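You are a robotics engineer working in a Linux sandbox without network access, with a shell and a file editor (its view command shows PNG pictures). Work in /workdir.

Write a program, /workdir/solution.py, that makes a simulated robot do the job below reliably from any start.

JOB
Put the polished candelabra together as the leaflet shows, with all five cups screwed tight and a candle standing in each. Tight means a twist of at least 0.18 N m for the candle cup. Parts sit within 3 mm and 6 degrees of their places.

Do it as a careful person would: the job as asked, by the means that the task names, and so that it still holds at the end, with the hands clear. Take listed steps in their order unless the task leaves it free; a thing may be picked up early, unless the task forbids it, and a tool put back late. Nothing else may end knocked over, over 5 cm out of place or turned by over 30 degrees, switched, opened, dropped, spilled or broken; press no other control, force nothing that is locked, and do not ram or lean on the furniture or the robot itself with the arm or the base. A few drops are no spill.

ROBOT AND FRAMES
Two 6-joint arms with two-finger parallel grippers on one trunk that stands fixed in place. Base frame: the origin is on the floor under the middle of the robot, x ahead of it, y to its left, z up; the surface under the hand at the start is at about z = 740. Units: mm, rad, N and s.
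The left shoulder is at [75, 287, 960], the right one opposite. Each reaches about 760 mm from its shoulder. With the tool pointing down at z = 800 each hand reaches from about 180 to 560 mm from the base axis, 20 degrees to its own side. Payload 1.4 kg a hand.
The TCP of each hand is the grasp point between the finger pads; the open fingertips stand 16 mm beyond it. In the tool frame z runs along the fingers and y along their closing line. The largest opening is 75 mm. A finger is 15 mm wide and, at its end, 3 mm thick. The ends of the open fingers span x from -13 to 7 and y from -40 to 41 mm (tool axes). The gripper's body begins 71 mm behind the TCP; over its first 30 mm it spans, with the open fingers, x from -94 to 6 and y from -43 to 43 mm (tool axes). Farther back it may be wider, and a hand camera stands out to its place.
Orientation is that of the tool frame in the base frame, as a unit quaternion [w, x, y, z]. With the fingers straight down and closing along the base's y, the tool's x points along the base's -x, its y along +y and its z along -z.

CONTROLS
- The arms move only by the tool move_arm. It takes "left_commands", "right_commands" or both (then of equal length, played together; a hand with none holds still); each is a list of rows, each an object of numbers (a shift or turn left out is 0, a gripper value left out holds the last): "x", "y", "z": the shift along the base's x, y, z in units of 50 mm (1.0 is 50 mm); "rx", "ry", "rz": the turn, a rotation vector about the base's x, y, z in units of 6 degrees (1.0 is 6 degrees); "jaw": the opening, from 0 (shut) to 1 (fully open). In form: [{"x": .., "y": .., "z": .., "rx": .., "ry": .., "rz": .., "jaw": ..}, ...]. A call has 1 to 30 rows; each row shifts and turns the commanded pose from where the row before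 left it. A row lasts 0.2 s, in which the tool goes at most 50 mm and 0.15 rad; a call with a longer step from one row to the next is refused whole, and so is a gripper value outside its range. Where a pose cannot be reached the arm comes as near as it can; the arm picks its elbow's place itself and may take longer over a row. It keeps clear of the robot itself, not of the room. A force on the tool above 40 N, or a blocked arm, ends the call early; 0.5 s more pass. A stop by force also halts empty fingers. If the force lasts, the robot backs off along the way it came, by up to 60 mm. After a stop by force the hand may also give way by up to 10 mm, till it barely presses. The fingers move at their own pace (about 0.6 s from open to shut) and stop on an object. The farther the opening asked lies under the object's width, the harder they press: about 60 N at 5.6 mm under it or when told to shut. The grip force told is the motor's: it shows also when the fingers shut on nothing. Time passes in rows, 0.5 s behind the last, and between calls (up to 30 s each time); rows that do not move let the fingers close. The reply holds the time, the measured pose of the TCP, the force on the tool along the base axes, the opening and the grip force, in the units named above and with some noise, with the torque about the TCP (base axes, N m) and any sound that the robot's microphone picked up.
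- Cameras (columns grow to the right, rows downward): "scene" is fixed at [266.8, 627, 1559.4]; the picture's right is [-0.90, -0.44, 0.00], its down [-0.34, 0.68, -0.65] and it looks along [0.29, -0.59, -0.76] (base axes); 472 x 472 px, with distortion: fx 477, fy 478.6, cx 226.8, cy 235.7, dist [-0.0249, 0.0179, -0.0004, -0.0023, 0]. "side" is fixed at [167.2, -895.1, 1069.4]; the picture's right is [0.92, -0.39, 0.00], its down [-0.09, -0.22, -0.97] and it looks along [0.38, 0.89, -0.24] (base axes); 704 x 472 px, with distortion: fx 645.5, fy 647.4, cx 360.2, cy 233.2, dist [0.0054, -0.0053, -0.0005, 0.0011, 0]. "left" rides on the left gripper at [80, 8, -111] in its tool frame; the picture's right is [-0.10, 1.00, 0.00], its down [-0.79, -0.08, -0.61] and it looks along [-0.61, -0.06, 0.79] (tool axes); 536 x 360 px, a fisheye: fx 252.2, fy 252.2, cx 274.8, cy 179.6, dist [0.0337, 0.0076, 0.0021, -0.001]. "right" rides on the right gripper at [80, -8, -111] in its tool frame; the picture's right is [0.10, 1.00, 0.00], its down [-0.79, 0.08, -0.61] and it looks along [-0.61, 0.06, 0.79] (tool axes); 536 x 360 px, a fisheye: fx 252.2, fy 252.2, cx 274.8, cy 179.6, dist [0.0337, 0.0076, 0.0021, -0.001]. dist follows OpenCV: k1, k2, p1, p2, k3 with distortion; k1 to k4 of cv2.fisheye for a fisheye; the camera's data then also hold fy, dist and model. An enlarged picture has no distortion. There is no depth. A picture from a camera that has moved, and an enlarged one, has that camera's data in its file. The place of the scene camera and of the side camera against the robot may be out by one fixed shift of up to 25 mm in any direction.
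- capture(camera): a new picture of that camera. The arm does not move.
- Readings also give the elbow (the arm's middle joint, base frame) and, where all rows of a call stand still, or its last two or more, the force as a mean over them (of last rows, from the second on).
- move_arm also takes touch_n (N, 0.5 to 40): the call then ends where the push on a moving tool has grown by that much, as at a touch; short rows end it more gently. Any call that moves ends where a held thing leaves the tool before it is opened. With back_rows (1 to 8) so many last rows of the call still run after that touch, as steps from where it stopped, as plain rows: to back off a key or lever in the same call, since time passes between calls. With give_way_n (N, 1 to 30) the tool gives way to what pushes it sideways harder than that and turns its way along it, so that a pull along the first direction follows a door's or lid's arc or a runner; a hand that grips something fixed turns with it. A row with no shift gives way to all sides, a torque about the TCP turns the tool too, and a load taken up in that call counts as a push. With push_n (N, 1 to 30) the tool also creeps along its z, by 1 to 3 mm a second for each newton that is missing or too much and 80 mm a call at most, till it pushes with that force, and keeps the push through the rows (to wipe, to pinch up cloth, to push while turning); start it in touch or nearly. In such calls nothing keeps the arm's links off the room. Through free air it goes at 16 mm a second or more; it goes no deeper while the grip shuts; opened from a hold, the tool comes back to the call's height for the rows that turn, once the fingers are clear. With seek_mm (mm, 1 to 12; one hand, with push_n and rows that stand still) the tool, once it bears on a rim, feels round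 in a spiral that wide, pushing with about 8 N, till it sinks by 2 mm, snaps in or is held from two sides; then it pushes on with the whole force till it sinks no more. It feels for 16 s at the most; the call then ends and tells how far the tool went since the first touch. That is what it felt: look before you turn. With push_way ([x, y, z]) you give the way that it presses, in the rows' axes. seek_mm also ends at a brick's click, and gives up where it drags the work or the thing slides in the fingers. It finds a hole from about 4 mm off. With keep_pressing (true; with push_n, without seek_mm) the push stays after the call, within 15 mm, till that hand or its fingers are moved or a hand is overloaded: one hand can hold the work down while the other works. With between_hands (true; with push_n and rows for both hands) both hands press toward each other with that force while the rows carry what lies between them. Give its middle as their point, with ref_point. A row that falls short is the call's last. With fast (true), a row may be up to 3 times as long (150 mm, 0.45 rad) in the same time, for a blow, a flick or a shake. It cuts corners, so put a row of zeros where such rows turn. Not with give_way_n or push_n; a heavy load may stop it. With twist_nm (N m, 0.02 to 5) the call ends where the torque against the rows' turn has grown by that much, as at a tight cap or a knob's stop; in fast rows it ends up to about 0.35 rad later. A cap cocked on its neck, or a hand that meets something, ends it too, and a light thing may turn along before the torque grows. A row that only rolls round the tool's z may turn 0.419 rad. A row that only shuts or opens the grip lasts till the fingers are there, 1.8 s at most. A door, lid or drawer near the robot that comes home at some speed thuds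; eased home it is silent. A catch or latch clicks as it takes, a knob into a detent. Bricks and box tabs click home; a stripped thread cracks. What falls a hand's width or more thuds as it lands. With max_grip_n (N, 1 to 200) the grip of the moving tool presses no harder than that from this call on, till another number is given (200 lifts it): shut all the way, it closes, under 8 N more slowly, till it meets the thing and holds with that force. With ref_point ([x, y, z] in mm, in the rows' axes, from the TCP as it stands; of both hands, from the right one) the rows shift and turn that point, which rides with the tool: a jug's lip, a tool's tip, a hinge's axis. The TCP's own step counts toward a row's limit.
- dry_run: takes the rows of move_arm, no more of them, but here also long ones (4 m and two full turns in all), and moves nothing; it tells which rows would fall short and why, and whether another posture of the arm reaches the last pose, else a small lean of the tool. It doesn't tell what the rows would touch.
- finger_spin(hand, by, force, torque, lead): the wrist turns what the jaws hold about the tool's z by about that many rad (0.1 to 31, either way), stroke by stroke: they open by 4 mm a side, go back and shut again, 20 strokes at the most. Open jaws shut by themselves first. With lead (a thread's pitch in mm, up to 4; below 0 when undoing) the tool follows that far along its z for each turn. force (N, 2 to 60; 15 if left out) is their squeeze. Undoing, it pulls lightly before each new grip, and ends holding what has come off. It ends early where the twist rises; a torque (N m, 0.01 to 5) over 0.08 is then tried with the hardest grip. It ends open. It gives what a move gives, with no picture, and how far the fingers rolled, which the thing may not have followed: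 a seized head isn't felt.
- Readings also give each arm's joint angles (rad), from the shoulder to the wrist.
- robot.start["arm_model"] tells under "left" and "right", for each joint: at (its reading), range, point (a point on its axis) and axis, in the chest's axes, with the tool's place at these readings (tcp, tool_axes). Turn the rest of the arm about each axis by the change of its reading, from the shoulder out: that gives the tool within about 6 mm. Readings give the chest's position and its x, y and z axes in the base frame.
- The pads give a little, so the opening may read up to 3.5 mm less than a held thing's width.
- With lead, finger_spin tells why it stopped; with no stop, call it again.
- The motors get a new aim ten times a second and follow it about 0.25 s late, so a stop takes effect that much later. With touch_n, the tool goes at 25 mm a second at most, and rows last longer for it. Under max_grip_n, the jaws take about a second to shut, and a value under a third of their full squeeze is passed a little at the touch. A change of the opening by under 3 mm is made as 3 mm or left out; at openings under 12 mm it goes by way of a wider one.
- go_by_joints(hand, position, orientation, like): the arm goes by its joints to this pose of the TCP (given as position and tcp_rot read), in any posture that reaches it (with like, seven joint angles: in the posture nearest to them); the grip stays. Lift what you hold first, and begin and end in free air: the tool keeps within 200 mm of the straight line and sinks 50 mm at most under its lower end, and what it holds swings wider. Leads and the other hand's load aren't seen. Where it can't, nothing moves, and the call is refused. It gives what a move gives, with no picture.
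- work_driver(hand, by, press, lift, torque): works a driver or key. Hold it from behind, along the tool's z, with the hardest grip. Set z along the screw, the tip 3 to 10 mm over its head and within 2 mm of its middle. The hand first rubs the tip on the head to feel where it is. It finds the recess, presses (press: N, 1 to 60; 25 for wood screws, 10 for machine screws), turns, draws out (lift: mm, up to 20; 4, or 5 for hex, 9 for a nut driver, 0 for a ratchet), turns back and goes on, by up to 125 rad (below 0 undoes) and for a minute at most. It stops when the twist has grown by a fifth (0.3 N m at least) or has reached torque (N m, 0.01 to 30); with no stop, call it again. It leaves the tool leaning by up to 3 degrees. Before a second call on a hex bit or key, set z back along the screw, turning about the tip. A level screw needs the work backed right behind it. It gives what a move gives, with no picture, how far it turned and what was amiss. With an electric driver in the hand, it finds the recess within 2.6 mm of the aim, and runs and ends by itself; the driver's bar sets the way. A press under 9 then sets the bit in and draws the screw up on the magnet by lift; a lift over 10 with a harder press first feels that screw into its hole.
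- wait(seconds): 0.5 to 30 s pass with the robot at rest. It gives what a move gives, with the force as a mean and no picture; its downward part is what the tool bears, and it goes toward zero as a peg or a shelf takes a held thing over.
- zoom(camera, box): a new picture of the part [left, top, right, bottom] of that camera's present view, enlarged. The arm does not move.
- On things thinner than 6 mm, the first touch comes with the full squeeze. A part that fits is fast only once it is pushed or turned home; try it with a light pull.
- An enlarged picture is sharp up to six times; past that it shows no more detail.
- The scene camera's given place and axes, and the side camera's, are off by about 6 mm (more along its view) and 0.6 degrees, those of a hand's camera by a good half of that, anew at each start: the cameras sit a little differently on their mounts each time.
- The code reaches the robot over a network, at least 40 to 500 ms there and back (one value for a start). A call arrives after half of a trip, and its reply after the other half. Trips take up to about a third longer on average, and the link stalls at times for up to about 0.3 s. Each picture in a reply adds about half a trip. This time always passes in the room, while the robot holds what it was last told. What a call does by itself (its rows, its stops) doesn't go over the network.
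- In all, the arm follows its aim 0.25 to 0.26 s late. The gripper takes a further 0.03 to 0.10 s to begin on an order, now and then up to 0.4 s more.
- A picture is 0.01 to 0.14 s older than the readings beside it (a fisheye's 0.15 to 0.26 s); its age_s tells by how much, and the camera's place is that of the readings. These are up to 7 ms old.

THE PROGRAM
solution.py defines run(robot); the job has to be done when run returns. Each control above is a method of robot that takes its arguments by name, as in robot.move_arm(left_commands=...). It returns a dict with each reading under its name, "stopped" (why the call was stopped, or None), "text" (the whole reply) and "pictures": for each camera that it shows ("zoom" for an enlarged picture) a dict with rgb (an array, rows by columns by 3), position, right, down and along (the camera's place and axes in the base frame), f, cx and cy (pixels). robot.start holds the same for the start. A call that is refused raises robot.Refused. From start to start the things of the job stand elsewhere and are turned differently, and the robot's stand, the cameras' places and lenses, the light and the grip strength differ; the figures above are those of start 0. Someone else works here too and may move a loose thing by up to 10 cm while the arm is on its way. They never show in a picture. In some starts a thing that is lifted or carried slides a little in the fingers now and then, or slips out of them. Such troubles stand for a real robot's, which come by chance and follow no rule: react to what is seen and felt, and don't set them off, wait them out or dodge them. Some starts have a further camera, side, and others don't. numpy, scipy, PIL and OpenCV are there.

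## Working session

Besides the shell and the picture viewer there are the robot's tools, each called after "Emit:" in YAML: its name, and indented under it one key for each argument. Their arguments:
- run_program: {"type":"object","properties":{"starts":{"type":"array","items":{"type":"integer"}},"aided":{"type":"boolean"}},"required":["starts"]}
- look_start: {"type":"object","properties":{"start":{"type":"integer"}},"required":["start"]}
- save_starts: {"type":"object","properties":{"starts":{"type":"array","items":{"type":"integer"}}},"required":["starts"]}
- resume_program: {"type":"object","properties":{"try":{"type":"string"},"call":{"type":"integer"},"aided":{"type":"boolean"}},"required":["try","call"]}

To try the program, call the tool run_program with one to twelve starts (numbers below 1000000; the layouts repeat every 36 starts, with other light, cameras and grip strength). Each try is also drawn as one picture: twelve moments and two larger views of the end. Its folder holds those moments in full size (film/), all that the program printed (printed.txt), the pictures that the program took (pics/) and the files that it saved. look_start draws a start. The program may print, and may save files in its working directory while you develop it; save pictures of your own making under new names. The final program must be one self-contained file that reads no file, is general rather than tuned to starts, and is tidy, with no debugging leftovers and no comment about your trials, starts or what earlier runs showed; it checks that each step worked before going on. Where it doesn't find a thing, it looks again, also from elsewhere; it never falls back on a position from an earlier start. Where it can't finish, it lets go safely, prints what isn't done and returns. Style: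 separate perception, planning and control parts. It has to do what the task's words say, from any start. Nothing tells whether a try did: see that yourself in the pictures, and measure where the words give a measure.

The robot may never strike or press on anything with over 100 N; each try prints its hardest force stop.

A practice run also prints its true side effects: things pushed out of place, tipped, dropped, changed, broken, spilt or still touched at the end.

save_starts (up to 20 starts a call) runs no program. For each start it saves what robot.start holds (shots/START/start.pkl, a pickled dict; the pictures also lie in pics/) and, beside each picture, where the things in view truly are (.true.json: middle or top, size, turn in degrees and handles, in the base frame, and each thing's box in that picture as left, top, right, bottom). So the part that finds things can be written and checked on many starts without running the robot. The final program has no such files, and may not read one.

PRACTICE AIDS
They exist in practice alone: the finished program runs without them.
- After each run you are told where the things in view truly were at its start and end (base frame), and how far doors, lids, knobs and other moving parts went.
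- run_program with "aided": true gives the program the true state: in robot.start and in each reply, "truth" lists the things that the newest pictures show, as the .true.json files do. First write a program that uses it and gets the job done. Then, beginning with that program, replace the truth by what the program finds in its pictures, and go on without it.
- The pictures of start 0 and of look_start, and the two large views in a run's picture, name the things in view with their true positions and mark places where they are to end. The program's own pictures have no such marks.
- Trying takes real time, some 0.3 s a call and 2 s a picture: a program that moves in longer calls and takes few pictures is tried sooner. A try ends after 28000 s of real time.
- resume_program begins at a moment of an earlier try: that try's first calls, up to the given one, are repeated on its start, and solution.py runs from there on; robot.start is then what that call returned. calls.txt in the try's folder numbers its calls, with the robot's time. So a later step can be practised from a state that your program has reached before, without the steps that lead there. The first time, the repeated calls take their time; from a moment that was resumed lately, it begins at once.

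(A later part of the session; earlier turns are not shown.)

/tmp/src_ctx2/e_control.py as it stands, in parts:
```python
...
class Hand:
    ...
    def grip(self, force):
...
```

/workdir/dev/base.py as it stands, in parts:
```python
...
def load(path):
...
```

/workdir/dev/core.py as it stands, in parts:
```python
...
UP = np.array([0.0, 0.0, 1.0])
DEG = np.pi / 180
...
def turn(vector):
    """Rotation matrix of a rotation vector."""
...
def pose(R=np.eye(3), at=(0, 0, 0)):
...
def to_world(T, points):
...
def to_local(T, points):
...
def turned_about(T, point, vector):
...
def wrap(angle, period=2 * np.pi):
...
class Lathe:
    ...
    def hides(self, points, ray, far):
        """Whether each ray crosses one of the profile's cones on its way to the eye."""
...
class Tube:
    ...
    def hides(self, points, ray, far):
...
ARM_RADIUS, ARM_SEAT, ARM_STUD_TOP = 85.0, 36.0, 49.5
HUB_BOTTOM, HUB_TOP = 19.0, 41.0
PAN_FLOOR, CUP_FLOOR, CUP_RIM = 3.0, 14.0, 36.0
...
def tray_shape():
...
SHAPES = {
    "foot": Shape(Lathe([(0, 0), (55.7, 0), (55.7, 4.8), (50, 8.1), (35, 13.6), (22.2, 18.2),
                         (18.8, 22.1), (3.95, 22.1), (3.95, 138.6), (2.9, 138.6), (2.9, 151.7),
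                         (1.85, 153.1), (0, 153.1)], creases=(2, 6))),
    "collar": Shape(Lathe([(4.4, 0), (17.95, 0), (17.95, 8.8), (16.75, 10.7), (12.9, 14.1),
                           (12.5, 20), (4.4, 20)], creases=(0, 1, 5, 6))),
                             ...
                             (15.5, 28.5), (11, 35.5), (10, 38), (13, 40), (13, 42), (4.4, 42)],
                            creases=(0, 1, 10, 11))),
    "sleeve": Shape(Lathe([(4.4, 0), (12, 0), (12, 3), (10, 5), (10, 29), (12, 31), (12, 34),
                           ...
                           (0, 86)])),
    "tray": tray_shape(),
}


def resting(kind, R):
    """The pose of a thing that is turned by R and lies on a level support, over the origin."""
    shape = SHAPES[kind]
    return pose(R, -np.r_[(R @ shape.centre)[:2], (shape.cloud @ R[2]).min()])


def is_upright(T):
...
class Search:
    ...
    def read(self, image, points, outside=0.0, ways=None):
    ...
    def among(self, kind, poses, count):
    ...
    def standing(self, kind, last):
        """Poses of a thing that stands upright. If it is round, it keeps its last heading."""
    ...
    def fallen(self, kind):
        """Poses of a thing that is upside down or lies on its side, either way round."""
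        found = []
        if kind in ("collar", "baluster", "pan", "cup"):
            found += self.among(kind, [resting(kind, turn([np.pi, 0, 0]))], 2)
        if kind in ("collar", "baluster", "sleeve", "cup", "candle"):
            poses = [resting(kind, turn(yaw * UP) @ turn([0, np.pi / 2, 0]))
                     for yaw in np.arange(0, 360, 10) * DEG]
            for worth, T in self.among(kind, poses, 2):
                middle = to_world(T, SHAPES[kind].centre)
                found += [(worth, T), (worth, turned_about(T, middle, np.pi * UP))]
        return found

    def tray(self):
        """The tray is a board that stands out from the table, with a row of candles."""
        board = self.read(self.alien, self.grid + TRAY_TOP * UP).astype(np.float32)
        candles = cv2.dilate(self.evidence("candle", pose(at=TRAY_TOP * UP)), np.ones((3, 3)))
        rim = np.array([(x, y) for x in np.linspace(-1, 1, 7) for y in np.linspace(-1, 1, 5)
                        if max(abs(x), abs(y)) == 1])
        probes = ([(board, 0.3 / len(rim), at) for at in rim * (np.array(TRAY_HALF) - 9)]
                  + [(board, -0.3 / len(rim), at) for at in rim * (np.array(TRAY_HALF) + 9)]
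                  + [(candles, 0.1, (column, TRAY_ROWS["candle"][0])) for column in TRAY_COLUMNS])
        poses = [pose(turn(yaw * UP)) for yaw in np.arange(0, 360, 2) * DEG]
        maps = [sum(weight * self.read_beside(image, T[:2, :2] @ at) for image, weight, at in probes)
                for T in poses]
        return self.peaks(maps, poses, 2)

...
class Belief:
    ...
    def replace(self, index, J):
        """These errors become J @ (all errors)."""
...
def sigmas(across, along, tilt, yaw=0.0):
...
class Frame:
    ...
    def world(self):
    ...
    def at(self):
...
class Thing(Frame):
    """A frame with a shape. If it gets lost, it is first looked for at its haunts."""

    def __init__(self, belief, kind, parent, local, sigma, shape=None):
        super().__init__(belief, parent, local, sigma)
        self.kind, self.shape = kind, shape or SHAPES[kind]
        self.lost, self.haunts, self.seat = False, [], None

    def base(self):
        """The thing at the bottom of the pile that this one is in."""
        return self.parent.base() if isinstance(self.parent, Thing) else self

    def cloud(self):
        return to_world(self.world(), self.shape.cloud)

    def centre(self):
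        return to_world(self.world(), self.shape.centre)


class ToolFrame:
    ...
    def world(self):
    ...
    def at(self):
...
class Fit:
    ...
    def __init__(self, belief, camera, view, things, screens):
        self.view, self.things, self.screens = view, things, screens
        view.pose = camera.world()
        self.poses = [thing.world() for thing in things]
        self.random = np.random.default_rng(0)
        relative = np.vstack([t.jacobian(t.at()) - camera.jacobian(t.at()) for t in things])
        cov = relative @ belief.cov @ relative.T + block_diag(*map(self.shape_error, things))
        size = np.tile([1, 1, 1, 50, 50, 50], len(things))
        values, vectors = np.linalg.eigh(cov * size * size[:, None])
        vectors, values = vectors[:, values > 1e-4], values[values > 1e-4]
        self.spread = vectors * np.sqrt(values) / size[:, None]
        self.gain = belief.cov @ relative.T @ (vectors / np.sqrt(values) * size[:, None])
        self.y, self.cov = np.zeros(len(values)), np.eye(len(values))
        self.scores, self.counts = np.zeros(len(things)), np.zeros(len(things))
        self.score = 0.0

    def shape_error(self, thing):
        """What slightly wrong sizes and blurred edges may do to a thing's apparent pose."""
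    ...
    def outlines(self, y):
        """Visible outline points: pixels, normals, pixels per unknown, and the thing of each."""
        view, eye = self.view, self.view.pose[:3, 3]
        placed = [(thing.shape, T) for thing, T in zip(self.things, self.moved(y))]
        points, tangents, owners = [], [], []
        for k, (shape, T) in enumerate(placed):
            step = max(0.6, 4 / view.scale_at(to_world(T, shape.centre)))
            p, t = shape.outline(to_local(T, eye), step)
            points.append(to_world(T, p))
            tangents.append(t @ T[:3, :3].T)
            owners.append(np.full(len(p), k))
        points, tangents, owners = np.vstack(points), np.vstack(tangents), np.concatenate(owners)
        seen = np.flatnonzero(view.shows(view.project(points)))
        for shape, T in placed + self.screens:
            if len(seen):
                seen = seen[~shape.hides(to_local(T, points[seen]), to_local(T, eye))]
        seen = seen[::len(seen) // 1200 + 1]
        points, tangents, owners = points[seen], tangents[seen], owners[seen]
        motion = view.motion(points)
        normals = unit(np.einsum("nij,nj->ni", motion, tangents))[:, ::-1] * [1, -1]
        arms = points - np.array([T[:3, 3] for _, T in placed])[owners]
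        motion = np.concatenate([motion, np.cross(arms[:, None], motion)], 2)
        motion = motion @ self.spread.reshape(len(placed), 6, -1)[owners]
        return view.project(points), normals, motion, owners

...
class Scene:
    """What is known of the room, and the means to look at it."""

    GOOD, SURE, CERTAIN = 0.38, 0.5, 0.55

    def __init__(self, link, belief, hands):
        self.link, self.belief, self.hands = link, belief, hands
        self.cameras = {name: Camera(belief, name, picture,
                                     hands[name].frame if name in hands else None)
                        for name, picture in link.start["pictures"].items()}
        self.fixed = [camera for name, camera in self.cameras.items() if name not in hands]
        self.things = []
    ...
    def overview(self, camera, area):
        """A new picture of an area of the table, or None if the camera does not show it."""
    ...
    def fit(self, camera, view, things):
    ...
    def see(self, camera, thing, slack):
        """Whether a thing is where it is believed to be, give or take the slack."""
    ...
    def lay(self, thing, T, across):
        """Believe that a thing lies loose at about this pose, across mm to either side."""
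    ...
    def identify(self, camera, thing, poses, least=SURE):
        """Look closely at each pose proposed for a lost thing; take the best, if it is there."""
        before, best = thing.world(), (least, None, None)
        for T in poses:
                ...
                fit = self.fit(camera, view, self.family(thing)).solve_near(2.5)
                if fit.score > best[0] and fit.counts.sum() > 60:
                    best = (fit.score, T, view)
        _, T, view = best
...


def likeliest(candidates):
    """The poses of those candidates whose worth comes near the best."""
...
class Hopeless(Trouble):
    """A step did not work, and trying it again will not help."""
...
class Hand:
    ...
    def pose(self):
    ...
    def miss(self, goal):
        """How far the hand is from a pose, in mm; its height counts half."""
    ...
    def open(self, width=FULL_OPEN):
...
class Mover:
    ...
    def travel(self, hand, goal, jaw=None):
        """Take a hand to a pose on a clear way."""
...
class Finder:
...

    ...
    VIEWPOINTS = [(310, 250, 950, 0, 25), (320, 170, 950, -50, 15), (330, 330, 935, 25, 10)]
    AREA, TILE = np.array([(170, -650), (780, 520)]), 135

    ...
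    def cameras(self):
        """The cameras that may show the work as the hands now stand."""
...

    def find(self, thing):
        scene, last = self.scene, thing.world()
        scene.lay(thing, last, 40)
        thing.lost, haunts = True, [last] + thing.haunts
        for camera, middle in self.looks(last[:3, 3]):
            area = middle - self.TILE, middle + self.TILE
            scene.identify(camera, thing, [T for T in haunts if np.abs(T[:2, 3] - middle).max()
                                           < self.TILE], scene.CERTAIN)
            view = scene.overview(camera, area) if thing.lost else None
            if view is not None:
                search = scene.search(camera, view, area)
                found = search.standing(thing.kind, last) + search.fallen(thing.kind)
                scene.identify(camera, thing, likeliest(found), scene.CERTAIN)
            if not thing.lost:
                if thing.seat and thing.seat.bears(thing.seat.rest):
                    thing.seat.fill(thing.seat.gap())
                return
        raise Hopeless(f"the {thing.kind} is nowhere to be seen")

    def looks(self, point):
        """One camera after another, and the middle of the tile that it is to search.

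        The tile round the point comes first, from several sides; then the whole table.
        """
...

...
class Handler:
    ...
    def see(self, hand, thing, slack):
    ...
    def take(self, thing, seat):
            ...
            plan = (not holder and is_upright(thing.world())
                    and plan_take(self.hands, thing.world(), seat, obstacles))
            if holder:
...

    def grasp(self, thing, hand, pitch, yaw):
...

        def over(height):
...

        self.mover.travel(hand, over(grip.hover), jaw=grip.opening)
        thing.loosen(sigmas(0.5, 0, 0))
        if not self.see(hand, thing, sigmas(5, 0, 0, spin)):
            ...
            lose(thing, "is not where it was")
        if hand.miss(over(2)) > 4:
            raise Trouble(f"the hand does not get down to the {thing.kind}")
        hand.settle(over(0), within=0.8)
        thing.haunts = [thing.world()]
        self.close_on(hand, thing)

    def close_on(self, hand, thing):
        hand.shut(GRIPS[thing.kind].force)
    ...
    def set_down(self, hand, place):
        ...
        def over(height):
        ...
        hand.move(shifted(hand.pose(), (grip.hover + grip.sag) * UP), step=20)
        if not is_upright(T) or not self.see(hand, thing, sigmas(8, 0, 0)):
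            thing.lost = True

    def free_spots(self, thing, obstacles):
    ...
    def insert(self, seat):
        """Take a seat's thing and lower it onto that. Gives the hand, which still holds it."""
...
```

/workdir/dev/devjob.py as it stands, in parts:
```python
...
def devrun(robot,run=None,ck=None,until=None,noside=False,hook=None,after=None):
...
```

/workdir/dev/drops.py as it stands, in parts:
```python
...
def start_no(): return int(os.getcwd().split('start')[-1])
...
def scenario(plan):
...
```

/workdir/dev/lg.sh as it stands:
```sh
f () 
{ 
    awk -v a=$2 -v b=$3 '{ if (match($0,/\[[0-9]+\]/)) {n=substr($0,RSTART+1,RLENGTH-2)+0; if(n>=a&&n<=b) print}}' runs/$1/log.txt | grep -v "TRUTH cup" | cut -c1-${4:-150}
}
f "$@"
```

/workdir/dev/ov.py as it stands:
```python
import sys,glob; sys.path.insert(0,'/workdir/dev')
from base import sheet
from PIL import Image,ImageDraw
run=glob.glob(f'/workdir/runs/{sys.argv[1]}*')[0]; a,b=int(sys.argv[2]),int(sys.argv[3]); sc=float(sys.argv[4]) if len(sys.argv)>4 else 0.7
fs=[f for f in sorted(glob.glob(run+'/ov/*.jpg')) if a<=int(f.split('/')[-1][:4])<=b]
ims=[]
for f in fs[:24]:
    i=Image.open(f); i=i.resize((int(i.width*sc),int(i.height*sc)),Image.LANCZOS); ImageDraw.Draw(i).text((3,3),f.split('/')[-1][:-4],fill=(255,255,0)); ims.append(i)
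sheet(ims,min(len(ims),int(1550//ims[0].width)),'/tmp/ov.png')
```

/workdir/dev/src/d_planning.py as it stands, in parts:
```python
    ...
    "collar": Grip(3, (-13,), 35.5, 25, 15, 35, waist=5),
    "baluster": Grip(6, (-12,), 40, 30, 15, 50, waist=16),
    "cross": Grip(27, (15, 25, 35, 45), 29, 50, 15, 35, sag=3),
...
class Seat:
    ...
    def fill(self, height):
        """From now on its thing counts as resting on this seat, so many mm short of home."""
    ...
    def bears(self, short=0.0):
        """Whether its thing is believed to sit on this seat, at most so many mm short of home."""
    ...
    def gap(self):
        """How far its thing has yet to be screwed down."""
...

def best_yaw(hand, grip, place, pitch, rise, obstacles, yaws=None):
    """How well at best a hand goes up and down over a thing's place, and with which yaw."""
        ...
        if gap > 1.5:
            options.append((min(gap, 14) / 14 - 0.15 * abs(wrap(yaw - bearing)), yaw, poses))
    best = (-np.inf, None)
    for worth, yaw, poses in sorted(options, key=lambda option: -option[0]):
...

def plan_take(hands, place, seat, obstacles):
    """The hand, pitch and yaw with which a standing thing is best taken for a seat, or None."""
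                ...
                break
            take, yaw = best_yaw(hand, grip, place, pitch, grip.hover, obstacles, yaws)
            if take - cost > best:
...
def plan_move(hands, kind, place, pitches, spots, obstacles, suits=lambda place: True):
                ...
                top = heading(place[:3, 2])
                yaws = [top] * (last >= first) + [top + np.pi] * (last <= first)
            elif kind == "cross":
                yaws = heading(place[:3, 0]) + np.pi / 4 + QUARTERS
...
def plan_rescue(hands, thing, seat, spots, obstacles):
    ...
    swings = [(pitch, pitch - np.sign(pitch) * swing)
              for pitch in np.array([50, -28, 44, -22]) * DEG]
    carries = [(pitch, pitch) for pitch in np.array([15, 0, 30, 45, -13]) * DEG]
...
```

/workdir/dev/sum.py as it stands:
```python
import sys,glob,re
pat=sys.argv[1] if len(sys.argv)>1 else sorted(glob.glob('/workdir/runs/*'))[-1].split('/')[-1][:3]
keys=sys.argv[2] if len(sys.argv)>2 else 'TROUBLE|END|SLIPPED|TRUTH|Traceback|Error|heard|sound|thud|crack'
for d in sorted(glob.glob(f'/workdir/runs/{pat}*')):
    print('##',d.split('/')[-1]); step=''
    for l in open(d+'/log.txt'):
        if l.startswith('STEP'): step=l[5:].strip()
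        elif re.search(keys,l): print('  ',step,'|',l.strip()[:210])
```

View /tmp/ov.png

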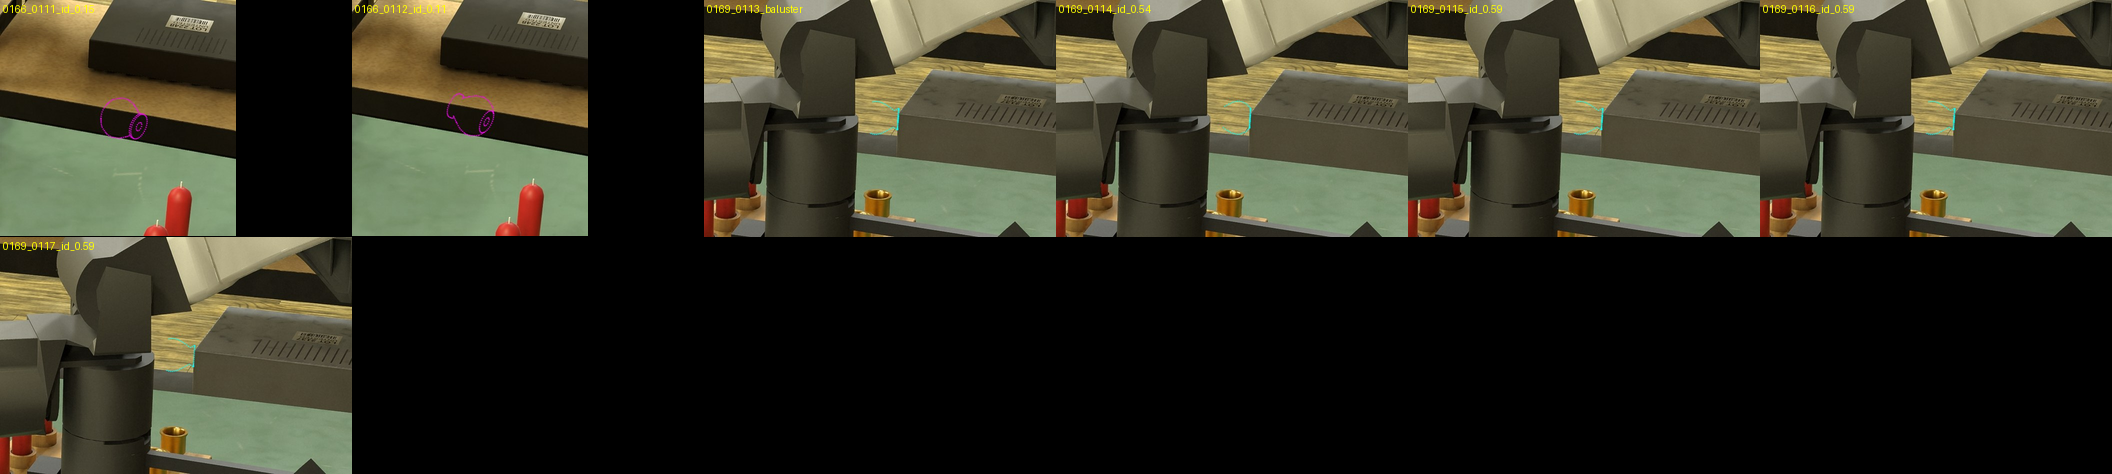

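```bash
cd /workdir; python3 dev/calls.py 022_start37 134 144 | cut -c1-250;  python3 dev/calls.py 020_start10 205 209 | cut -c1-250
python3 - <<'E'
p='/workdir/dev/src/b_shapes.py'; s=open(p).read()
s=s.replace("creases=(0, 1, 10, 11))),","creases=(0, 10, 11))),")
s=s.replace('''def resting(kind, R):''','''# The tilts, in degrees, at which a thing that has fallen over can come to rest.
FALLEN = {"collar": (90, 116, 180), "baluster": (107, 180), "sleeve": (90,), "pan": (180,),
          "cup": (86, 180), "candle": (90,)}


def resting(kind, R):''')
s=s.replace("HUB_BOTTOM, HUB_TOP = 19.0, 41.0","HUB_BOTTOM = 19.0")
s=s.replace('''    "tray": tray_shape(),
}


# The tilts''','''    "tray": tray_shape(),
}
# The tilts''')
open(p,'w').write(s)
p='/workdir/dev/src/c_perception.py'; s=open(p).read()
a=s.index('        found = []\n        if kind in ("collar", "baluster", "pan", "cup"):'); b=s.index('    def tray(self):')
s=s[:a]+'''        found = []
        for tilt in FALLEN.get(kind, ()):
            yaws = [0] if tilt == 180 else range(0, 360, 10)
            poses = [resting(kind, turn(yaw * DEG * UP) @ turn([0, tilt * DEG, 0])) for yaw in yaws]
            for worth, T in self.among(kind, poses, 2):
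                found.append((worth, T))
                if tilt < 180:
                    middle = to_world(T, SHAPES[kind].centre)
                    found.append((worth, turned_about(T, middle, np.pi * UP)))
        return found

'''+s[b:]
s=s.replace('''        for shape, T in placed + self.screens:
            if len(seen):
                seen = seen[~shape.hides(to_local(T, points[seen]), to_local(T, eye))]
''','''        left = []
        for shape, T in placed + self.screens:
            if len(seen):
                seen = seen[~shape.hides(to_local(T, points[seen]), to_local(T, eye))]
            left.append(len(seen))
        self.exposed = left[-1] / max(left[len(placed) - 1], 1)
''')
s=s.replace('''        self.score = 0.0

    def shape_error''','''        self.score = self.exposed = 0.0

    def shape_error''')
s=s.replace("if fit.score > best[0] and fit.counts.sum() > 60:","if fit.score > best[0] and fit.counts.sum() > 60 and fit.exposed > 0.5:")
s=s.replace("GOOD, SURE, CERTAIN = 0.38, 0.5, 0.55","GOOD, SURE, CERTAIN = 0.38, 0.5, 0.57")
s=s.replace('''    """A frame with a shape. If it gets lost, it is first looked for at its haunts."""''','''    """A frame with a shape.

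    If it gets lost, it is first looked for at its haunts. tried lists the yaws with which a hand
    has failed to take it from where it is.
    """''')
s=s.replace("self.lost, self.haunts, self.seat = False, [], None","self.lost, self.haunts, self.tried, self.seat = False, [], [], None")
open(p,'w').write(s)

p='/workdir/dev/src/d_planning.py'; s=open(p).read()
s=s.replace('''def best_yaw(hand, grip, place, pitch, rise, obstacles, yaws=None):''','''def best_yaw(hand, grip, place, pitch, rise, obstacles, yaws=None, tried=()):''')
s=s.replace('''            options.append((min(gap, 14) / 14 - 0.15 * abs(wrap(yaw - bearing)), yaw, poses))
''','''            failed = sum(abs(wrap(yaw - old)) < 0.6 for old in tried)
            options.append((min(gap, 14) / 14 - 0.15 * abs(wrap(yaw - bearing)) - 0.3 * failed,
                            yaw, poses))
''')
s=s.replace("def plan_take(hands, place, seat, obstacles):","def plan_take(hands, place, seat, obstacles, tried=()):")
s=s.replace("take, yaw = best_yaw(hand, grip, place, pitch, grip.hover, obstacles, yaws)","take, yaw = best_yaw(hand, grip, place, pitch, grip.hover, obstacles, yaws, tried)")
s=s.replace('''                yaws = [top] * (last >= first) + [top + np.pi] * (last <= first)
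''','''                yaws = [top + spin for spin, way in ((0, 1), (np.pi, -1))
                        if way * (last - first) >= 0]
''')
s=s.replace("np.array([50, -28, 44, -22])","np.array([50, -28, 44, -36])")
s=s.replace("15, 50, waist=16),","15, 50, waist=16, swing=90),")
open(p,'w').write(s)

p='/workdir/dev/src/f_job.py'; s=open(p).read()
a=s.index('    def find(self, thing):'); b=s.index('    def looks(self, point):')
s=s[:a]+'''    def find(self, thing):
        """Search for a thing at its haunts, and standing or fallen on the table and the tray."""
        scene, last = self.scene, thing.world()
        scene.lay(thing, last, 40)
        thing.lost = True
        for camera, middle in self.looks(last[:3, 3]):
            area = middle - self.TILE, middle + self.TILE
            poses = [T for T in [last] + thing.haunts if max(abs(T[:2, 3] - middle)) < self.TILE]
            view = scene.overview(camera, area)
            if view is not None:
                search = scene.search(camera, view, area)
                poses += likeliest(search.standing(thing.kind, last) + search.fallen(thing.kind))
            scene.identify(camera, thing, poses, scene.CERTAIN)
            if not thing.lost:
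                break
        else:
            raise Hopeless(f"the {thing.kind} is nowhere to be seen")
        if np.linalg.norm(thing.at() - last[:3, 3]) > 15:
            thing.tried = []
        if thing.seat and thing.seat.bears(thing.seat.rest):
            thing.seat.fill(thing.seat.gap())

'''+s[b:]
s=s.replace("np.array([(170, -650), (780, 520)]), 135","np.array([(170, -580), (760, 520)]), 135")
s=s.replace("plan_take(self.hands, thing.world(), seat, obstacles))","plan_take(self.hands, thing.world(), seat, obstacles, thing.tried))")
s=s.replace('''        self.mover.travel(hand, over(grip.hover), jaw=grip.opening)
        thing.loosen''','''        thing.tried.append(yaw)
        self.mover.travel(hand, over(grip.hover), jaw=grip.opening)
        thing.loosen''')
s=s.replace('''        if hand.miss(over(2)) > 4:
''','''        if hand.pose()[2, 3] > over(7)[2, 3]:
''')
s=s.replace('''        thing.haunts = [thing.world()]
        self.close_on(hand, thing)
''','''        thing.haunts = [thing.world()]
        self.close_on(hand, thing)
        thing.tried = []
''')
s=s.replace('''        if not is_upright(T) or not self.see(hand, thing, sigmas(8, 0, 0)):
            thing.lost = True
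''','''        thing.lost = not (is_upright(T) and any(self.scene.see(camera, thing, sigmas(8, 0, 0))
                                                for camera in self.finder.cameras()))
''')
open(p,'w').write(s)
E
python3 dev/build.py
python3 - <<'E'
import sys; sys.path.insert(0,'/workdir/dev')
from drops import *
import core
job,n=pickle.load(open('/workdir/runs/022_start37/ck_drop3.pkl','rb'))
h=job.scene.hands['left']; print(h.held, job.mover.busy)
E
bash dev/lg.sh 022_start37 185 206 200 | head -30
```

```text
135 r 3 [ 0.27 -2.35 -3.62  0.04  0.11 -0.31] {} t 202.1 [438.8, -124.4, 784.2] F [-0.7, 0.0, 2.2] w 43.2 None
136 r 3 [ 0.89  0.45  0.41  0.09 -0.   -0.42] {} t 203.3 [440.0, -124.1, 784.0] F [-3.4, -2.5, 0.4] w 43.2 None
137 r 3 [0. 0. 0. 0. 0. 0.] {'max_grip_n': 25} t 205.3 [440.1, -124.2, 783.9] F [0.2, 0.4, 1.2] w 27.4 None
138 r 6 [ 0.14 -0.12 15.05  0.   -0.01 -0.  ] {} t 207.1 [440.7, -123.8, 795.5] F [-0.6, 0.0, -2.9] w 27.4 None
141 r 10 [-90.12 -45.89  -7.03   0.13  -0.17 -10.77] {} t 211.4 [352.7, -166.0, 791.4] F [-1.6, -0.2, 0.5] w 0.0 stopped in row 8 (right hand): the held thing left the tool; the commanded pose is now the measured one
142 r 2 [0. 0. 0. 0. 0. 0.] {} t 212.4 [352.7, -166.0, 791.4] F [-1.0, -0.7, -0.2] w 0.0 None
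143 r 3 [0. 0. 0. 0. 0. 0.] {} t 214.0 [352.7, -165.9, 791.4] F [-0.7, -0.6, 0.4] w 40.1 None
144 r 8 [ 0.34  0.11 30.23  0.01 -0.03  0.04] {} t 216.2 [353.8, -166.4, 820.8] F [0.1, 0.0, -1.4] w 40.1 None
205 r 3 [-0.79 -0.76  0.34 -0.28 -0.18 -0.03] {} t 419.6 [440.0, -109.6, 773.2] F [2.9, 0.6, -1.5] w 64.0 None
206 r 3 [ 2.02 -2.08  0.24  0.05 -0.28 -0.45] {} t 421.2 [440.9, -112.4, 773.9] F [3.3, 1.2, -1.6] w 64.0 None
207 r 3 [0. 0. 0. 0. 0. 0.] {'max_grip_n': 15} t 423.8 [441.9, -111.8, 775.5] F [3.3, 1.1, 0.9] w 48.2 None
208 r 6 [-0.39  0.79 15.99 -0.    0.    0.13] {} t 426.7 [442.4, -111.4, 789.3] F [-0.4, 0.5, 0.4] w 31.6 stopped in row 6 (right hand): the held thing left the tool; the commanded pose is now the measured one
209 r 2 [0. 0. 0. 0. 0. 0.] {} t 428.1 [442.4, -111.5, 789.3] F [0.7, 0.1, 0.0] w 10.4 None
None None
   [188] right candle f=834 score 0.92 n=251 chi=1.3 d=[-0.7  0.7 -0.5] [-0.  -0.1  0. ]
   [191] left collar f=1531 score 0.76 n=427 chi=0.9 d=[-0.4  0.3  0.1] [0.1 0.3 0. ]
   [193] left collar f=1417 score 0.72 n=423 chi=1.5 d=[-0.3  0.4  0.6] [-0.1 -0.1  0. ]
   [197] left collar f=1369 score 0.70 n=347 chi=4.4 d=[ 2.3 -1.   0.3] [ 0.1 -0.1  0. ]
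  [197] took collar left pitch -13/-13 w 34.3 in hand [-1.62 -0.   16.24] axis [-0. -0.  1.]
  [197] FAILED collar there is no clear way
  [197] ASIDE collar
   [198] left collar f=1419 score 0.68 n=345 chi=0.3 d=[0. 0. 0.] [ 0. -0.  0.]
  [198] set down collar [430.01 190.01 740.03] [-0. -0.  1.]
   [200] left collar f=1421 score 0.70 n=346 chi=0.8 d=[0.  0.  0.1] [ 0.  -0.1  0. ]
   [205] left collar f=1300 score 0.73 n=427 chi=1.1 d=[ 0.7 -1.5 -0.6] [-0.   0.2 -0. ]
```

```bash
cd /workdir; cat > solution.py <<'E'
import sys; sys.path.insert(0,'/workdir/dev')
from drops import *
PLANS={0:[('cup',15,-40,0.5),('candle',15,-25,0.6),('sleeve',15,-50,0.3)],
       1:[('baluster',15,-50,0.2),('pan',50,60,0.5),('cup',20,45,0.1)],
       2:[('collar',25,-68,0.2),('candle',20,25,0.2),('pan',25,-30,0.1)],
       3:[('sleeve',20,-45,0.1),('cup',40,45,0.4),('candle',15,30,0.75)]}
def run(robot): devrun(robot,until='standingfoot',after=scenario(PLANS[start_no()%4]))
E
```

```text
(no output)
```

Emit:
run_program:
  starts: [40,41,42,43]
  aided: true

```text
start 40: the program ran to its end; ended at 417 s after 251 calls; force stops 0; side effects: none; picture: runs/023_start40/film.png
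truly, at the start (base frame, mm): candelabra foot middle [488.0, 48.0, 816.0], turned -76.0 degrees; brass collar middle [384.0, 208.0, 750.0], turned -87.0 degrees; brass baluster middle [371.0, 272.0, 761.0], turned -121.0 degrees; brass sleeve middle [404.0, 352.0, 757.0], turned -94.0 degrees; brass arm cross middle [573.0, 310.0, 765.0], turned -44.0 degrees; drip pan middle [571.0, -101.0, 762.0], turned -105.0 degrees; red candle middle [644.0, -121.0, 793.0], turned -105.0 degrees; drip pan middle [555.0, -164.0, 762.0], turned -105.0 degrees; red candle middle [627.0, -184.0, 793.0], turned -105.0 degrees; drip pan middle [538.0, -227.0, 762.0], turned -105.0 degrees; red candle middle [610.0, -246.0, 793.0], turned -105.0 degrees; drip pan middle [521.0, -290.0, 762.0], turned -105.0 degrees; red candle middle [593.0, -309.0, 793.0], turned -105.0 degrees; drip pan middle [504.0, -353.0, 762.0], turned -105.0 degrees; red candle middle [577.0, -372.0, 793.0], turned -105.0 degrees; candle cup middle [499.0, -82.0, 768.0], turned -105.0 degrees
truly, at the end (base frame, mm): candelabra foot middle [285.0, 3.0, 816.0], turned -98.0 degrees; brass collar middle [384.0, 208.0, 750.0], turned -87.0 degrees; brass baluster middle [371.0, 273.0, 761.0], turned -122.0 degrees; brass sleeve middle [265.0, 235.0, 757.0], turned -133.0 degrees; brass arm cross middle [573.0, 310.0, 765.0], turned -44.0 degrees; drip pan middle [571.0, -101.0, 762.0], turned -105.0 degrees; red candle middle [347.0, -167.0, 783.0], turned -17.0 degrees; drip pan middle [555.0, -164.0, 762.0], turned -105.0 degrees; red candle middle [627.0, -184.0, 793.0], turned -105.0 degrees; drip pan middle [538.0, -227.0, 762.0], turned -105.0 degrees; red candle middle [610.0, -246.0, 793.0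], turned -105.0 degrees; drip pan middle [521.0, -290.0, 762.0], turned -105.0 degrees; red candle middle [593.0, -309.0, 793.0], turned -105.0 degrees; drip pan middle [504.0, -353.0, 762.0], turned -105.0 degrees; red candle middle [577.0, -372.0, 793.0], turned -105.0 degrees; candle cup middle [464.0, 35.0, 758.0], turned 14.0 degrees
done

start 41: the program ran to its end; ended at 250 s after 157 calls; force stops 0; side effects: none; picture: runs/023_start41/film.png
truly, at the start (base frame, mm): candelabra foot middle [533.0, 28.0, 816.0], turned -92.0 degrees; brass collar middle [338.0, 72.0, 750.0], turned -61.0 degrees; brass baluster middle [420.0, 245.0, 761.0], turned -95.0 degrees; brass sleeve middle [389.0, 301.0, 757.0], turned -64.0 degrees; brass arm cross middle [566.0, 276.0, 765.0], turned -35.0 degrees; drip pan middle [537.0, -132.0, 762.0], turned -93.0 degrees; red candle middle [612.0, -137.0, 793.0], turned -93.0 degrees; drip pan middle [533.0, -197.0, 762.0], turned -93.0 degrees; red candle middle [608.0, -202.0, 793.0], turned -93.0 degrees; drip pan middle [529.0, -262.0, 762.0], turned -93.0 degrees; red candle middle [604.0, -267.0, 793.0], turned -93.0 degrees; drip pan middle [525.0, -327.0, 762.0], turned -93.0 degrees; red candle middle [600.0, -331.0, 793.0], turned -93.0 degrees; drip pan middle [521.0, -392.0, 762.0], turned -93.0 degrees; red candle middle [596.0, -396.0, 793.0], turned -93.0 degrees; candle cup middle [462.0, -128.0, 768.0], turned -93.0 degrees
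truly, at the end (base frame, mm): candelabra foot middle [282.0, -29.0, 816.0], turned -131.0 degrees; brass collar middle [334.0, 74.0, 750.0], turned -67.0 degrees; brass baluster middle [389.0, 188.0, 761.0], turned -97.0 degrees; brass sleeve middle [389.0, 301.0, 757.0], turned -64.0 degrees; brass arm cross middle [566.0, 276.0, 765.0], turned -35.0 degrees; drip pan middle [507.0, -12.0, 744.0], turned -150.0 degrees; red candle middle [612.0, -137.0, 793.0], turned -93.0 degrees; drip pan middle [533.0, -197.0, 762.0], turned -93.0 degrees; red candle middle [608.0, -202.0, 793.0], turned -93.0 degrees; drip pan middle [529.0, -262.0, 762.0], turned -93.0 degrees; red candle middle [604.0, -267.0, 793.0], turned -93.0 degrees; drip pan middle [525.0, -327.0, 762.0], turned -93.0 degrees; red candle middle [600.0, -331.0, 793.0], turned -93.0 degrees; drip pan middle [521.0, -392.0, 762.0], turned -93.0 degrees; red candle middle [596.0, -396.0, 793.0], turned -93.0 degrees; candle cup middle [349.0, -212.0, 758.0], turned -99.0 degrees
done

start 42: the simulator could not run this start; take another

start 43: the program ran to its end; ended at 414 s after 221 calls; force stops 0; side effects: none; picture: runs/023_start43/film.png
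truly, at the start (base frame, mm): candelabra foot middle [553.0, 51.0, 816.0], turned -96.0 degrees; brass collar middle [434.0, 142.0, 750.0], turned -76.0 degrees; brass baluster middle [313.0, 127.0, 761.0], turned -86.0 degrees; brass sleeve middle [337.0, 188.0, 757.0], turned -78.0 degrees; brass arm cross middle [568.0, 305.0, 765.0], turned -59.0 degrees; drip pan middle [439.0, -74.0, 762.0], turned -86.0 degrees; red candle middle [514.0, -68.0, 793.0], turned -86.0 degrees; drip pan middle [444.0, -139.0, 762.0], turned -86.0 degrees; red candle middle [519.0, -133.0, 793.0], turned -86.0 degrees; drip pan middle [449.0, -203.0, 762.0], turned -86.0 degrees; red candle middle [523.0, -198.0, 793.0], turned -86.0 degrees; drip pan middle [453.0, -268.0, 762.0], turned -86.0 degrees; red candle middle [528.0, -263.0, 793.0], turned -86.0 degrees; drip pan middle [458.0, -333.0, 762.0], turned -86.0 degrees; red candle middle [533.0, -328.0, 793.0], turned -86.0 degrees; candle cup middle [364.0, -79.0, 768.0], turned -86.0 degrees
truly, at the end (base frame, mm): candelabra foot middle [279.0, 28.0, 816.0], turned -127.0 degrees; brass collar middle [434.0, 142.0, 750.0], turned -76.0 degrees; brass baluster middle [313.0, 127.0, 761.0], turned -86.0 degrees; brass sleeve middle [266.0, 272.0, 757.0], turned 107.0 degrees; brass arm cross middle [568.0, 305.0, 765.0], turned -59.0 degrees; drip pan middle [439.0, -74.0, 762.0], turned -86.0 degrees; red candle middle [264.0, -249.0, 783.0], turned -63.0 degrees; drip pan middle [444.0, -139.0, 762.0], turned -86.0 degrees; red candle middle [519.0, -133.0, 793.0], turned -86.0 degrees; drip pan middle [449.0, -203.0, 762.0], turned -86.0 degrees; red candle middle [523.0, -198.0, 793.0], turned -86.0 degrees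; drip pan middle [453.0, -268.0, 762.0], turned -86.0 degrees; red candle middle [528.0, -263.0, 793.0], turned -86.0 degrees; drip pan middle [458.0, -333.0, 762.0], turned -86.0 degrees; red candle middle [533.0, -328.0, 793.0], turned -86.0 degrees; candle cup middle [266.0, -170.0, 758.0], turned -38.0 degrees
done
```

```bash
cd /workdir; python3 dev/sum.py 023 'TROUBLE|END|TRUTH.*tilted|FOUND|RESCUE|RECOV|FAILED|DROPP|Error|File.*core|set down' | cut -c1-150 | head -130
```

```text
## 023_start40
   standing the foot | [61] set down foot [290.  -0. 740.] [-0.  0.  1.]
   drop cup 15 -40 0.5 | [82] DROPPING from [395.11 -44.69 754.46]
   drop cup 15 -40 0.5 | [84] TROUBLE Trouble('the cup has slipped out of the fingers')
   drop cup 15 -40 0.5 | [85] TRUTH cup tilted [361.0, -51.0, 755.0] 75 -86.0
   drop cup 15 -40 0.5 | [91] FOUND cup [383.14 -49.81 750.85] [-0.94 -0.24  0.25]
   drop cup 15 -40 0.5 | [91] RESCUE cup [383.14 -49.81 750.85] [-0.94 -0.24  0.25]
   drop cup 15 -40 0.5 | [100] set down cup [471.66  28.78 741.19] [-0.09  0.07  0.99]
   drop cup 15 -40 0.5 | [118] RECOVERED cup
   drop cup 15 -40 0.5 | [119] set down cup [470.03  30.04 740.03] [-0. -0.  1.]
   drop candle 15 -25 0.6 | [136] DROPPING from [432.33 -50.95 757.15]
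   drop candle 15 -25 0.6 | [138] TROUBLE Trouble('the candle has slipped out of the fingers')
   drop candle 15 -25 0.6 | [139] TRUTH candle tilted [376.0, -57.0, 751.0] 90 -80.0
   drop candle 15 -25 0.6 | [144] FOUND candle [421.73 -53.35 751.48] [-0.98 -0.18  0.  ]
   drop candle 15 -25 0.6 | [144] RESCUE candle [421.73 -53.35 751.48] [-0.98 -0.18  0.  ]
   drop candle 15 -25 0.6 | [152] set down candle [ 350.02 -170.15  750.03] [-0.  0.  1.]
   drop candle 15 -25 0.6 | [168] RECOVERED candle
   drop candle 15 -25 0.6 | [169] set down candle [ 350.01 -170.04  740.01] [-0.  0.  1.]
   drop sleeve 15 -50 0.3 | [186] DROPPING from [370.09 242.63 795.16]
   drop sleeve 15 -50 0.3 | [188] TROUBLE Trouble('the sleeve has slipped out of the fingers')
   drop sleeve 15 -50 0.3 | [189] TRUTH sleeve tilted [258.0, 236.0, 751.0] 90 -84.0
   drop sleeve 15 -50 0.3 | [198] FOUND sleeve [279.94 233.45 750.98] [-0.99 -0.11  0.  ]
   drop sleeve 15 -50 0.3 | [198] RESCUE sleeve [279.94 233.45 750.98] [-0.99 -0.11  0.  ]
   drop sleeve 15 -50 0.3 | [204] TRUTH sleeve tilted [259.0, 235.0, 751.0] 90 -84.0
   drop sleeve 15 -50 0.3 | [206] set down sleeve [271.94 213.11 752.  ] [-0.11  0.99  0.  ]
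   drop sleeve 15 -50 0.3 | [211] TRUTH sleeve tilted [265.0, 233.0, 751.0] 90 -173.0
   drop sleeve 15 -50 0.3 | [218] FOUND sleeve [271.82 212.49 750.95] [-0.12  0.99  0.  ]
   drop sleeve 15 -50 0.3 | [218] RESCUE sleeve [271.82 212.49 750.95] [-0.12  0.99  0.  ]
   drop sleeve 15 -50 0.3 | [226] set down sleeve [271.41 228.11 741.67] [-0.08  0.11  0.99]
   drop sleeve 15 -50 0.3 | [241] TRUTH sleeve tilted [267.0, 232.0, 757.0] 180 -143.0
   drop sleeve 15 -50 0.3 | [243] RECOVERED sleeve
   drop sleeve 15 -50 0.3 | [244] set down sleeve [270.   230.01 740.  ] [-0. -0.  1.]
   drop sleeve 15 -50 0.3 | END done real 429 cpu 57 {'zoom': (102, 91), 'move_arm': (134, 240), 'capture': (12, 10), 'wait': (3, 4)}
## 023_start41
   standing the foot | [51] TROUBLE Trouble('the foot is not where it was')
   standing the foot | [56] FOUND foot [630.54  40.61 740.  ] [0. 0. 1.]
   standing the foot | [69] set down foot [280. -20. 740.] [-0.  0.  1.]
   drop baluster 15 -50 0.2 | [89] DROPPING from [383.27 195.37 759.68]
   drop baluster 15 -50 0.2 | [91] TROUBLE Trouble('the baluster has slipped out of the fingers')
   drop baluster 15 -50 0.2 | [100] FOUND baluster [382.51 199.4  740.  ] [ 0. -0.  1.]
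   drop baluster 15 -50 0.2 | [110] RECOVERED baluster
   drop baluster 15 -50 0.2 | [111] set down baluster [389.95 189.99 750.01] [-0. -0.  1.]
   drop pan 50 60 0.5 | [130] FAILED pan there is no clear way
   drop pan 50 60 0.5 | [131] set down pan [510. -10. 740.] [-0.  0.  1.]
   drop cup 20 45 0.1 | [148] FAILED cup there is no clear way
   drop cup 20 45 0.1 | [149] set down cup [ 350.   -209.99  740.01] [ 0. -0.  1.]
   drop cup 20 45 0.1 | END done real 296 cpu 56 {'zoom': (68, 68), 'move_arm': (78, 135), 'capture': (10, 8), 'wait': (1, 1)}
## 023_start42
   standing the foot | [60] set down foot [275.  35. 740.] [0. 0. 1.]
   drop collar 25 -68 0.2 | [75] DROPPING from [335.46 148.59 867.44]
   drop collar 25 -68 0.2 | [77] TROUBLE Trouble('the collar has slipped out of the fingers')
   drop collar 25 -68 0.2 | [78] TRUTH collar tilted [291.0, 237.0, 755.0] 115 95.0
   drop collar 25 -68 0.2 | [96] FOUND collar [282.96 240.13 760.18] [ 0.9   0.08 -0.43]
   drop collar 25 -68 0.2 | [96] RESCUE collar [282.96 240.13 760.18] [ 0.9   0.08 -0.43]
   drop collar 25 -68 0.2 | [105] set down collar [221.28 272.33 759.99] [ 0.87 -0.23 -0.43]
   drop collar 25 -68 0.2 | [110] TRUTH collar tilted [230.0, 267.0, 755.0] 115 75.0
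   drop collar 25 -68 0.2 | [120] FOUND collar [222.2  272.11 759.41] [ 0.87 -0.24 -0.43]
   drop collar 25 -68 0.2 | [120] RESCUE collar [222.2  272.11 759.41] [ 0.87 -0.24 -0.43]
   drop collar 25 -68 0.2 | [129] TRUTH collar tilted [230.0, 268.0, 755.0] 115 75.0
   drop collar 25 -68 0.2 | [132] set down collar [306.94 345.4  754.91] [0.31 0.46 0.83]
   drop collar 25 -68 0.2 | [143] FOUND collar [304.27 340.24 740.  ] [-0. -0.  1.]
   drop collar 25 -68 0.2 | [151] RECOVERED collar
   drop collar 25 -68 0.2 | [152] set down collar [310.   349.98 740.03] [-0.  0.  1.]
   drop candle 20 25 0.2 | [171] DROPPING from [439.15 -61.41 773.71]
   drop candle 20 25 0.2 | [173] TROUBLE Trouble('the candle has slipped out of the fingers')
   drop candle 20 25 0.2 | [174] TRUTH candle tilted [413.0, 124.0, 751.0] 90 -64.0
   drop candle 20 25 0.2 | [184] FOUND candle [ 490.19 -154.22  748.46] [0.   0.01 1.  ]
   drop candle 20 25 0.2 | [193] RECOVERED candle
   drop candle 20 25 0.2 | [194] set down candle [469.98  30.02 740.01] [ 0. -0.  1.]
   drop pan 25 -30 0.1 | [211] DROPPING from [391.72 -81.57 789.64]
   drop pan 25 -30 0.1 | [213] TROUBLE Trouble('the pan has slipped out of the fingers')
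   drop pan 25 -30 0.1 | [239] FOUND pan [388.88 -67.13 763.89] [ 0.02 -0.16 -0.99]
   drop pan 25 -30 0.1 | [239] RESCUE pan [388.88 -67.13 763.89] [ 0.02 -0.16 -0.99]
   drop pan 25 -30 0.1 | [239] TROUBLE Trouble('the pan lies where no hand can get at it')
   drop pan 25 -30 0.1 | [246] FOUND pan [389.38 -67.06 763.58] [ 0.02 -0.16 -0.99]
   drop pan 25 -30 0.1 | [246] RESCUE pan [389.38 -67.06 763.58] [ 0.02 -0.16 -0.99]
   drop pan 25 -30 0.1 | [246] TROUBLE Trouble('the pan lies where no hand can get at it')
   drop pan 25 -30 0.1 | [253] FOUND pan [389.65 -67.47 763.25] [ 0.02 -0.16 -0.99]
   drop pan 25 -30 0.1 | [253] RESCUE pan [389.65 -67.47 763.25] [ 0.02 -0.16 -0.99]
   drop pan 25 -30 0.1 | [253] TROUBLE Trouble('the pan lies where no hand can get at it')
   drop pan 25 -30 0.1 | [260] FOUND pan [389.36 -67.41 762.97] [ 0.02 -0.16 -0.99]
   drop pan 25 -30 0.1 | [260] RESCUE pan [389.36 -67.41 762.97] [ 0.02 -0.16 -0.99]
   drop pan 25 -30 0.1 | [260] TROUBLE Trouble('the pan lies where no hand can get at it')
   drop pan 25 -30 0.1 | [267] FOUND pan [389.32 -67.6  763.  ] [ 0.02 -0.16 -0.99]
   drop pan 25 -30 0.1 | [267] RESCUE pan [389.32 -67.6  763.  ] [ 0.02 -0.16 -0.99]
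   drop pan 25 -30 0.1 | [267] TROUBLE Trouble('the pan lies where no hand can get at it')
## 023_start43
   standing the foot | [58] set down foot [275.  35. 740.] [-0.  0.  1.]
   drop sleeve 20 -45 0.1 | [74] DROPPING from [333.49 174.25 834.76]
   drop sleeve 20 -45 0.1 | [76] TROUBLE Trouble('the sleeve has slipped out of the fingers')
   drop sleeve 20 -45 0.1 | [77] TRUTH sleeve tilted [253.0, 281.0, 751.0] 90 165.0
   drop sleeve 20 -45 0.1 | [86] FOUND sleeve [251.82 263.39 750.06] [ 0.26  0.97 -0.01]
   drop sleeve 20 -45 0.1 | [86] RESCUE sleeve [251.82 263.39 750.06] [ 0.26  0.97 -0.01]
   drop sleeve 20 -45 0.1 | [94] set down sleeve [269.27 272.4  741.77] [ 0.04 -0.14  0.99]
   drop sleeve 20 -45 0.1 | [112] RECOVERED sleeve
   drop sleeve 20 -45 0.1 | [113] set down sleeve [270. 270. 740.] [-0. -0.  1.]
   drop cup 40 45 0.4 | [130] FAILED cup there is no clear way
   drop cup 40 45 0.4 | [131] set down cup [ 270.11 -170.03  740.06] [-0.01  0.    1.  ]
   drop candle 15 30 0.75 | [150] DROPPING from [343.66   1.83 758.94]
   drop candle 15 30 0.75 | [152] TROUBLE Trouble('the candle has slipped out of the fingers')
   drop candle 15 30 0.75 | [153] TRUTH candle tilted [391.0, 22.0, 751.0] 90 -69.0
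   drop candle 15 30 0.75 | [160] FOUND candle [351.63   5.67 754.99] [ 0.93  0.37 -0.05]
   drop candle 15 30 0.75 | [160] RESCUE candle [351.63   5.67 754.99] [ 0.93  0.37 -0.05]
   drop candle 15 30 0.75 | [170] set down candle [476.24  72.49 754.36] [-0.15 -0.99 -0.05]
   drop candle 15 30 0.75 | [176] TRUTH candle tilted [463.0, 29.0, 751.0] 90 171.0
   drop candle 15 30 0.75 | [183] FOUND candle [475.55  72.74 752.49] [-0.15 -0.99 -0.  ]
   drop candle 15 30 0.75 | [183] RESCUE candle [475.55  72.74 752.49] [-0.15 -0.99 -0.  ]
   drop candle 15 30 0.75 | [193] set down candle [ 270.02 -250.14  740.03] [-0.  0.  1.]
   drop candle 15 30 0.75 | [212] RECOVERED candle
   drop candle 15 30 0.75 | [213] set down candle [ 270. -250.  745.] [-0.  0.  1.]
   drop candle 15 30 0.75 | END done real 430 cpu 59 {'zoom': (93, 97), 'move_arm': (115, 233), 'capture': (11, 10), 'wait': (2, 3)}
```

```bash
cd /workdir; ls -l --time-style=full-iso runs/023_start42/ runs/023_start43/log.txt | cut -c30- | tail -22; tail -5 runs/023_start42/log.txt | cut -c1-200; bash dev/lg.sh 023_start42 175 186 260; python3 dev/ov.py 023_start42 232 239 0.45
```

```text
6 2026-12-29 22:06:29.276503296 +0000 runs/023_start43/log.txt



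379 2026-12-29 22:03:49.076496539 +0000 ck_drop0.pkl
541 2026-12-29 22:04:48.308499038 +0000 ck_drop1.pkl
810 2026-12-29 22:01:24.684490449 +0000 ck_findingparts.pkl
203 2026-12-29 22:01:53.932491683 +0000 ck_standingfoot.pkl
404 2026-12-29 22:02:11.636492430 +0000 ck_trouble1.pkl
564 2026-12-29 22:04:12.056497509 +0000 ck_trouble2.pkl
727 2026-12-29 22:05:07.144724838 +0000 ck_trouble3.pkl
015 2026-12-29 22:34:27.638185321 +0000 ck_trouble4.pkl
023 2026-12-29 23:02:25.744644867 +0000 ck_trouble5.pkl
024 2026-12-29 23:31:58.163742407 +0000 ck_trouble6.pkl
021 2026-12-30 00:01:11.404793573 +0000 ck_trouble7.pkl
023 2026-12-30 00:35:03.670114410 +0000 ck_trouble8.pkl
890 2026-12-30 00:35:03.670114410 +0000 log.txt
288 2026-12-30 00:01:33.232794494 +0000 ov
288 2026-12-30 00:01:33.048671283 +0000 pics
  0 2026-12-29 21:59:21.539292742 +0000 printed.txt
448 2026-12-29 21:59:21.222390766 +0000 solution.py
   [267] identify pan by right: True [([389.0, -67.0, 763.0], -1), ([406.0, -95.0, 758.0], 1), ([389.0, -67.0, 750.0], 1), ([389.0, -67.0, 759.0], -1)] [0.77, 0.04, 0.38, 0.77, 0.77] -> (array([389.32
  [267] FOUND pan [389.32 -67.6  763.  ] [ 0.02 -0.16 -0.99] 
  [267] RESCUE pan [389.32 -67.6  763.  ] [ 0.02 -0.16 -0.99]
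  [267] TROUBLE Trouble('the pan lies where no hand can get at it')
== checkpoint trouble8 after call 267 clock 440.2
  [175] FIND candle [438.87 -60.66 750.  ]
   [178] identify candle by right: False [([439.0, -61.0, 750.0], 1), ([479.0, -85.0, 749.0], 1)] [0.08, 0.19] -> 
   [181] identify candle by scene: False [([439.0, -61.0, 750.0], 1), ([479.0, -85.0, 749.0], 1)] [0.09, 0.1] -> 
   [184] side candle f=3524 score 0.60 n=105 chi=1.1 d=[  4.7 -38.8  -1.2] [-1.3 -0.7 -0. ]
   [184] identify candle by side: True [([439.0, -61.0, 750.0], 1), ([479.0, -85.0, 749.0], 1)] [0.14, 0.6, 0.6, 0.79] -> (array([ 490.19, -154.22,  748.46]), array([0.  , 0.01, 1.  ]))
  [184] FOUND candle [ 490.19 -154.22  748.46] [0.   0.01 1.  ] 
   [186] right candle f=711 score 0.91 n=147 chi=1.1 d=[-0.3  2.7  2.1] [0.1 0.1 2.1]
```

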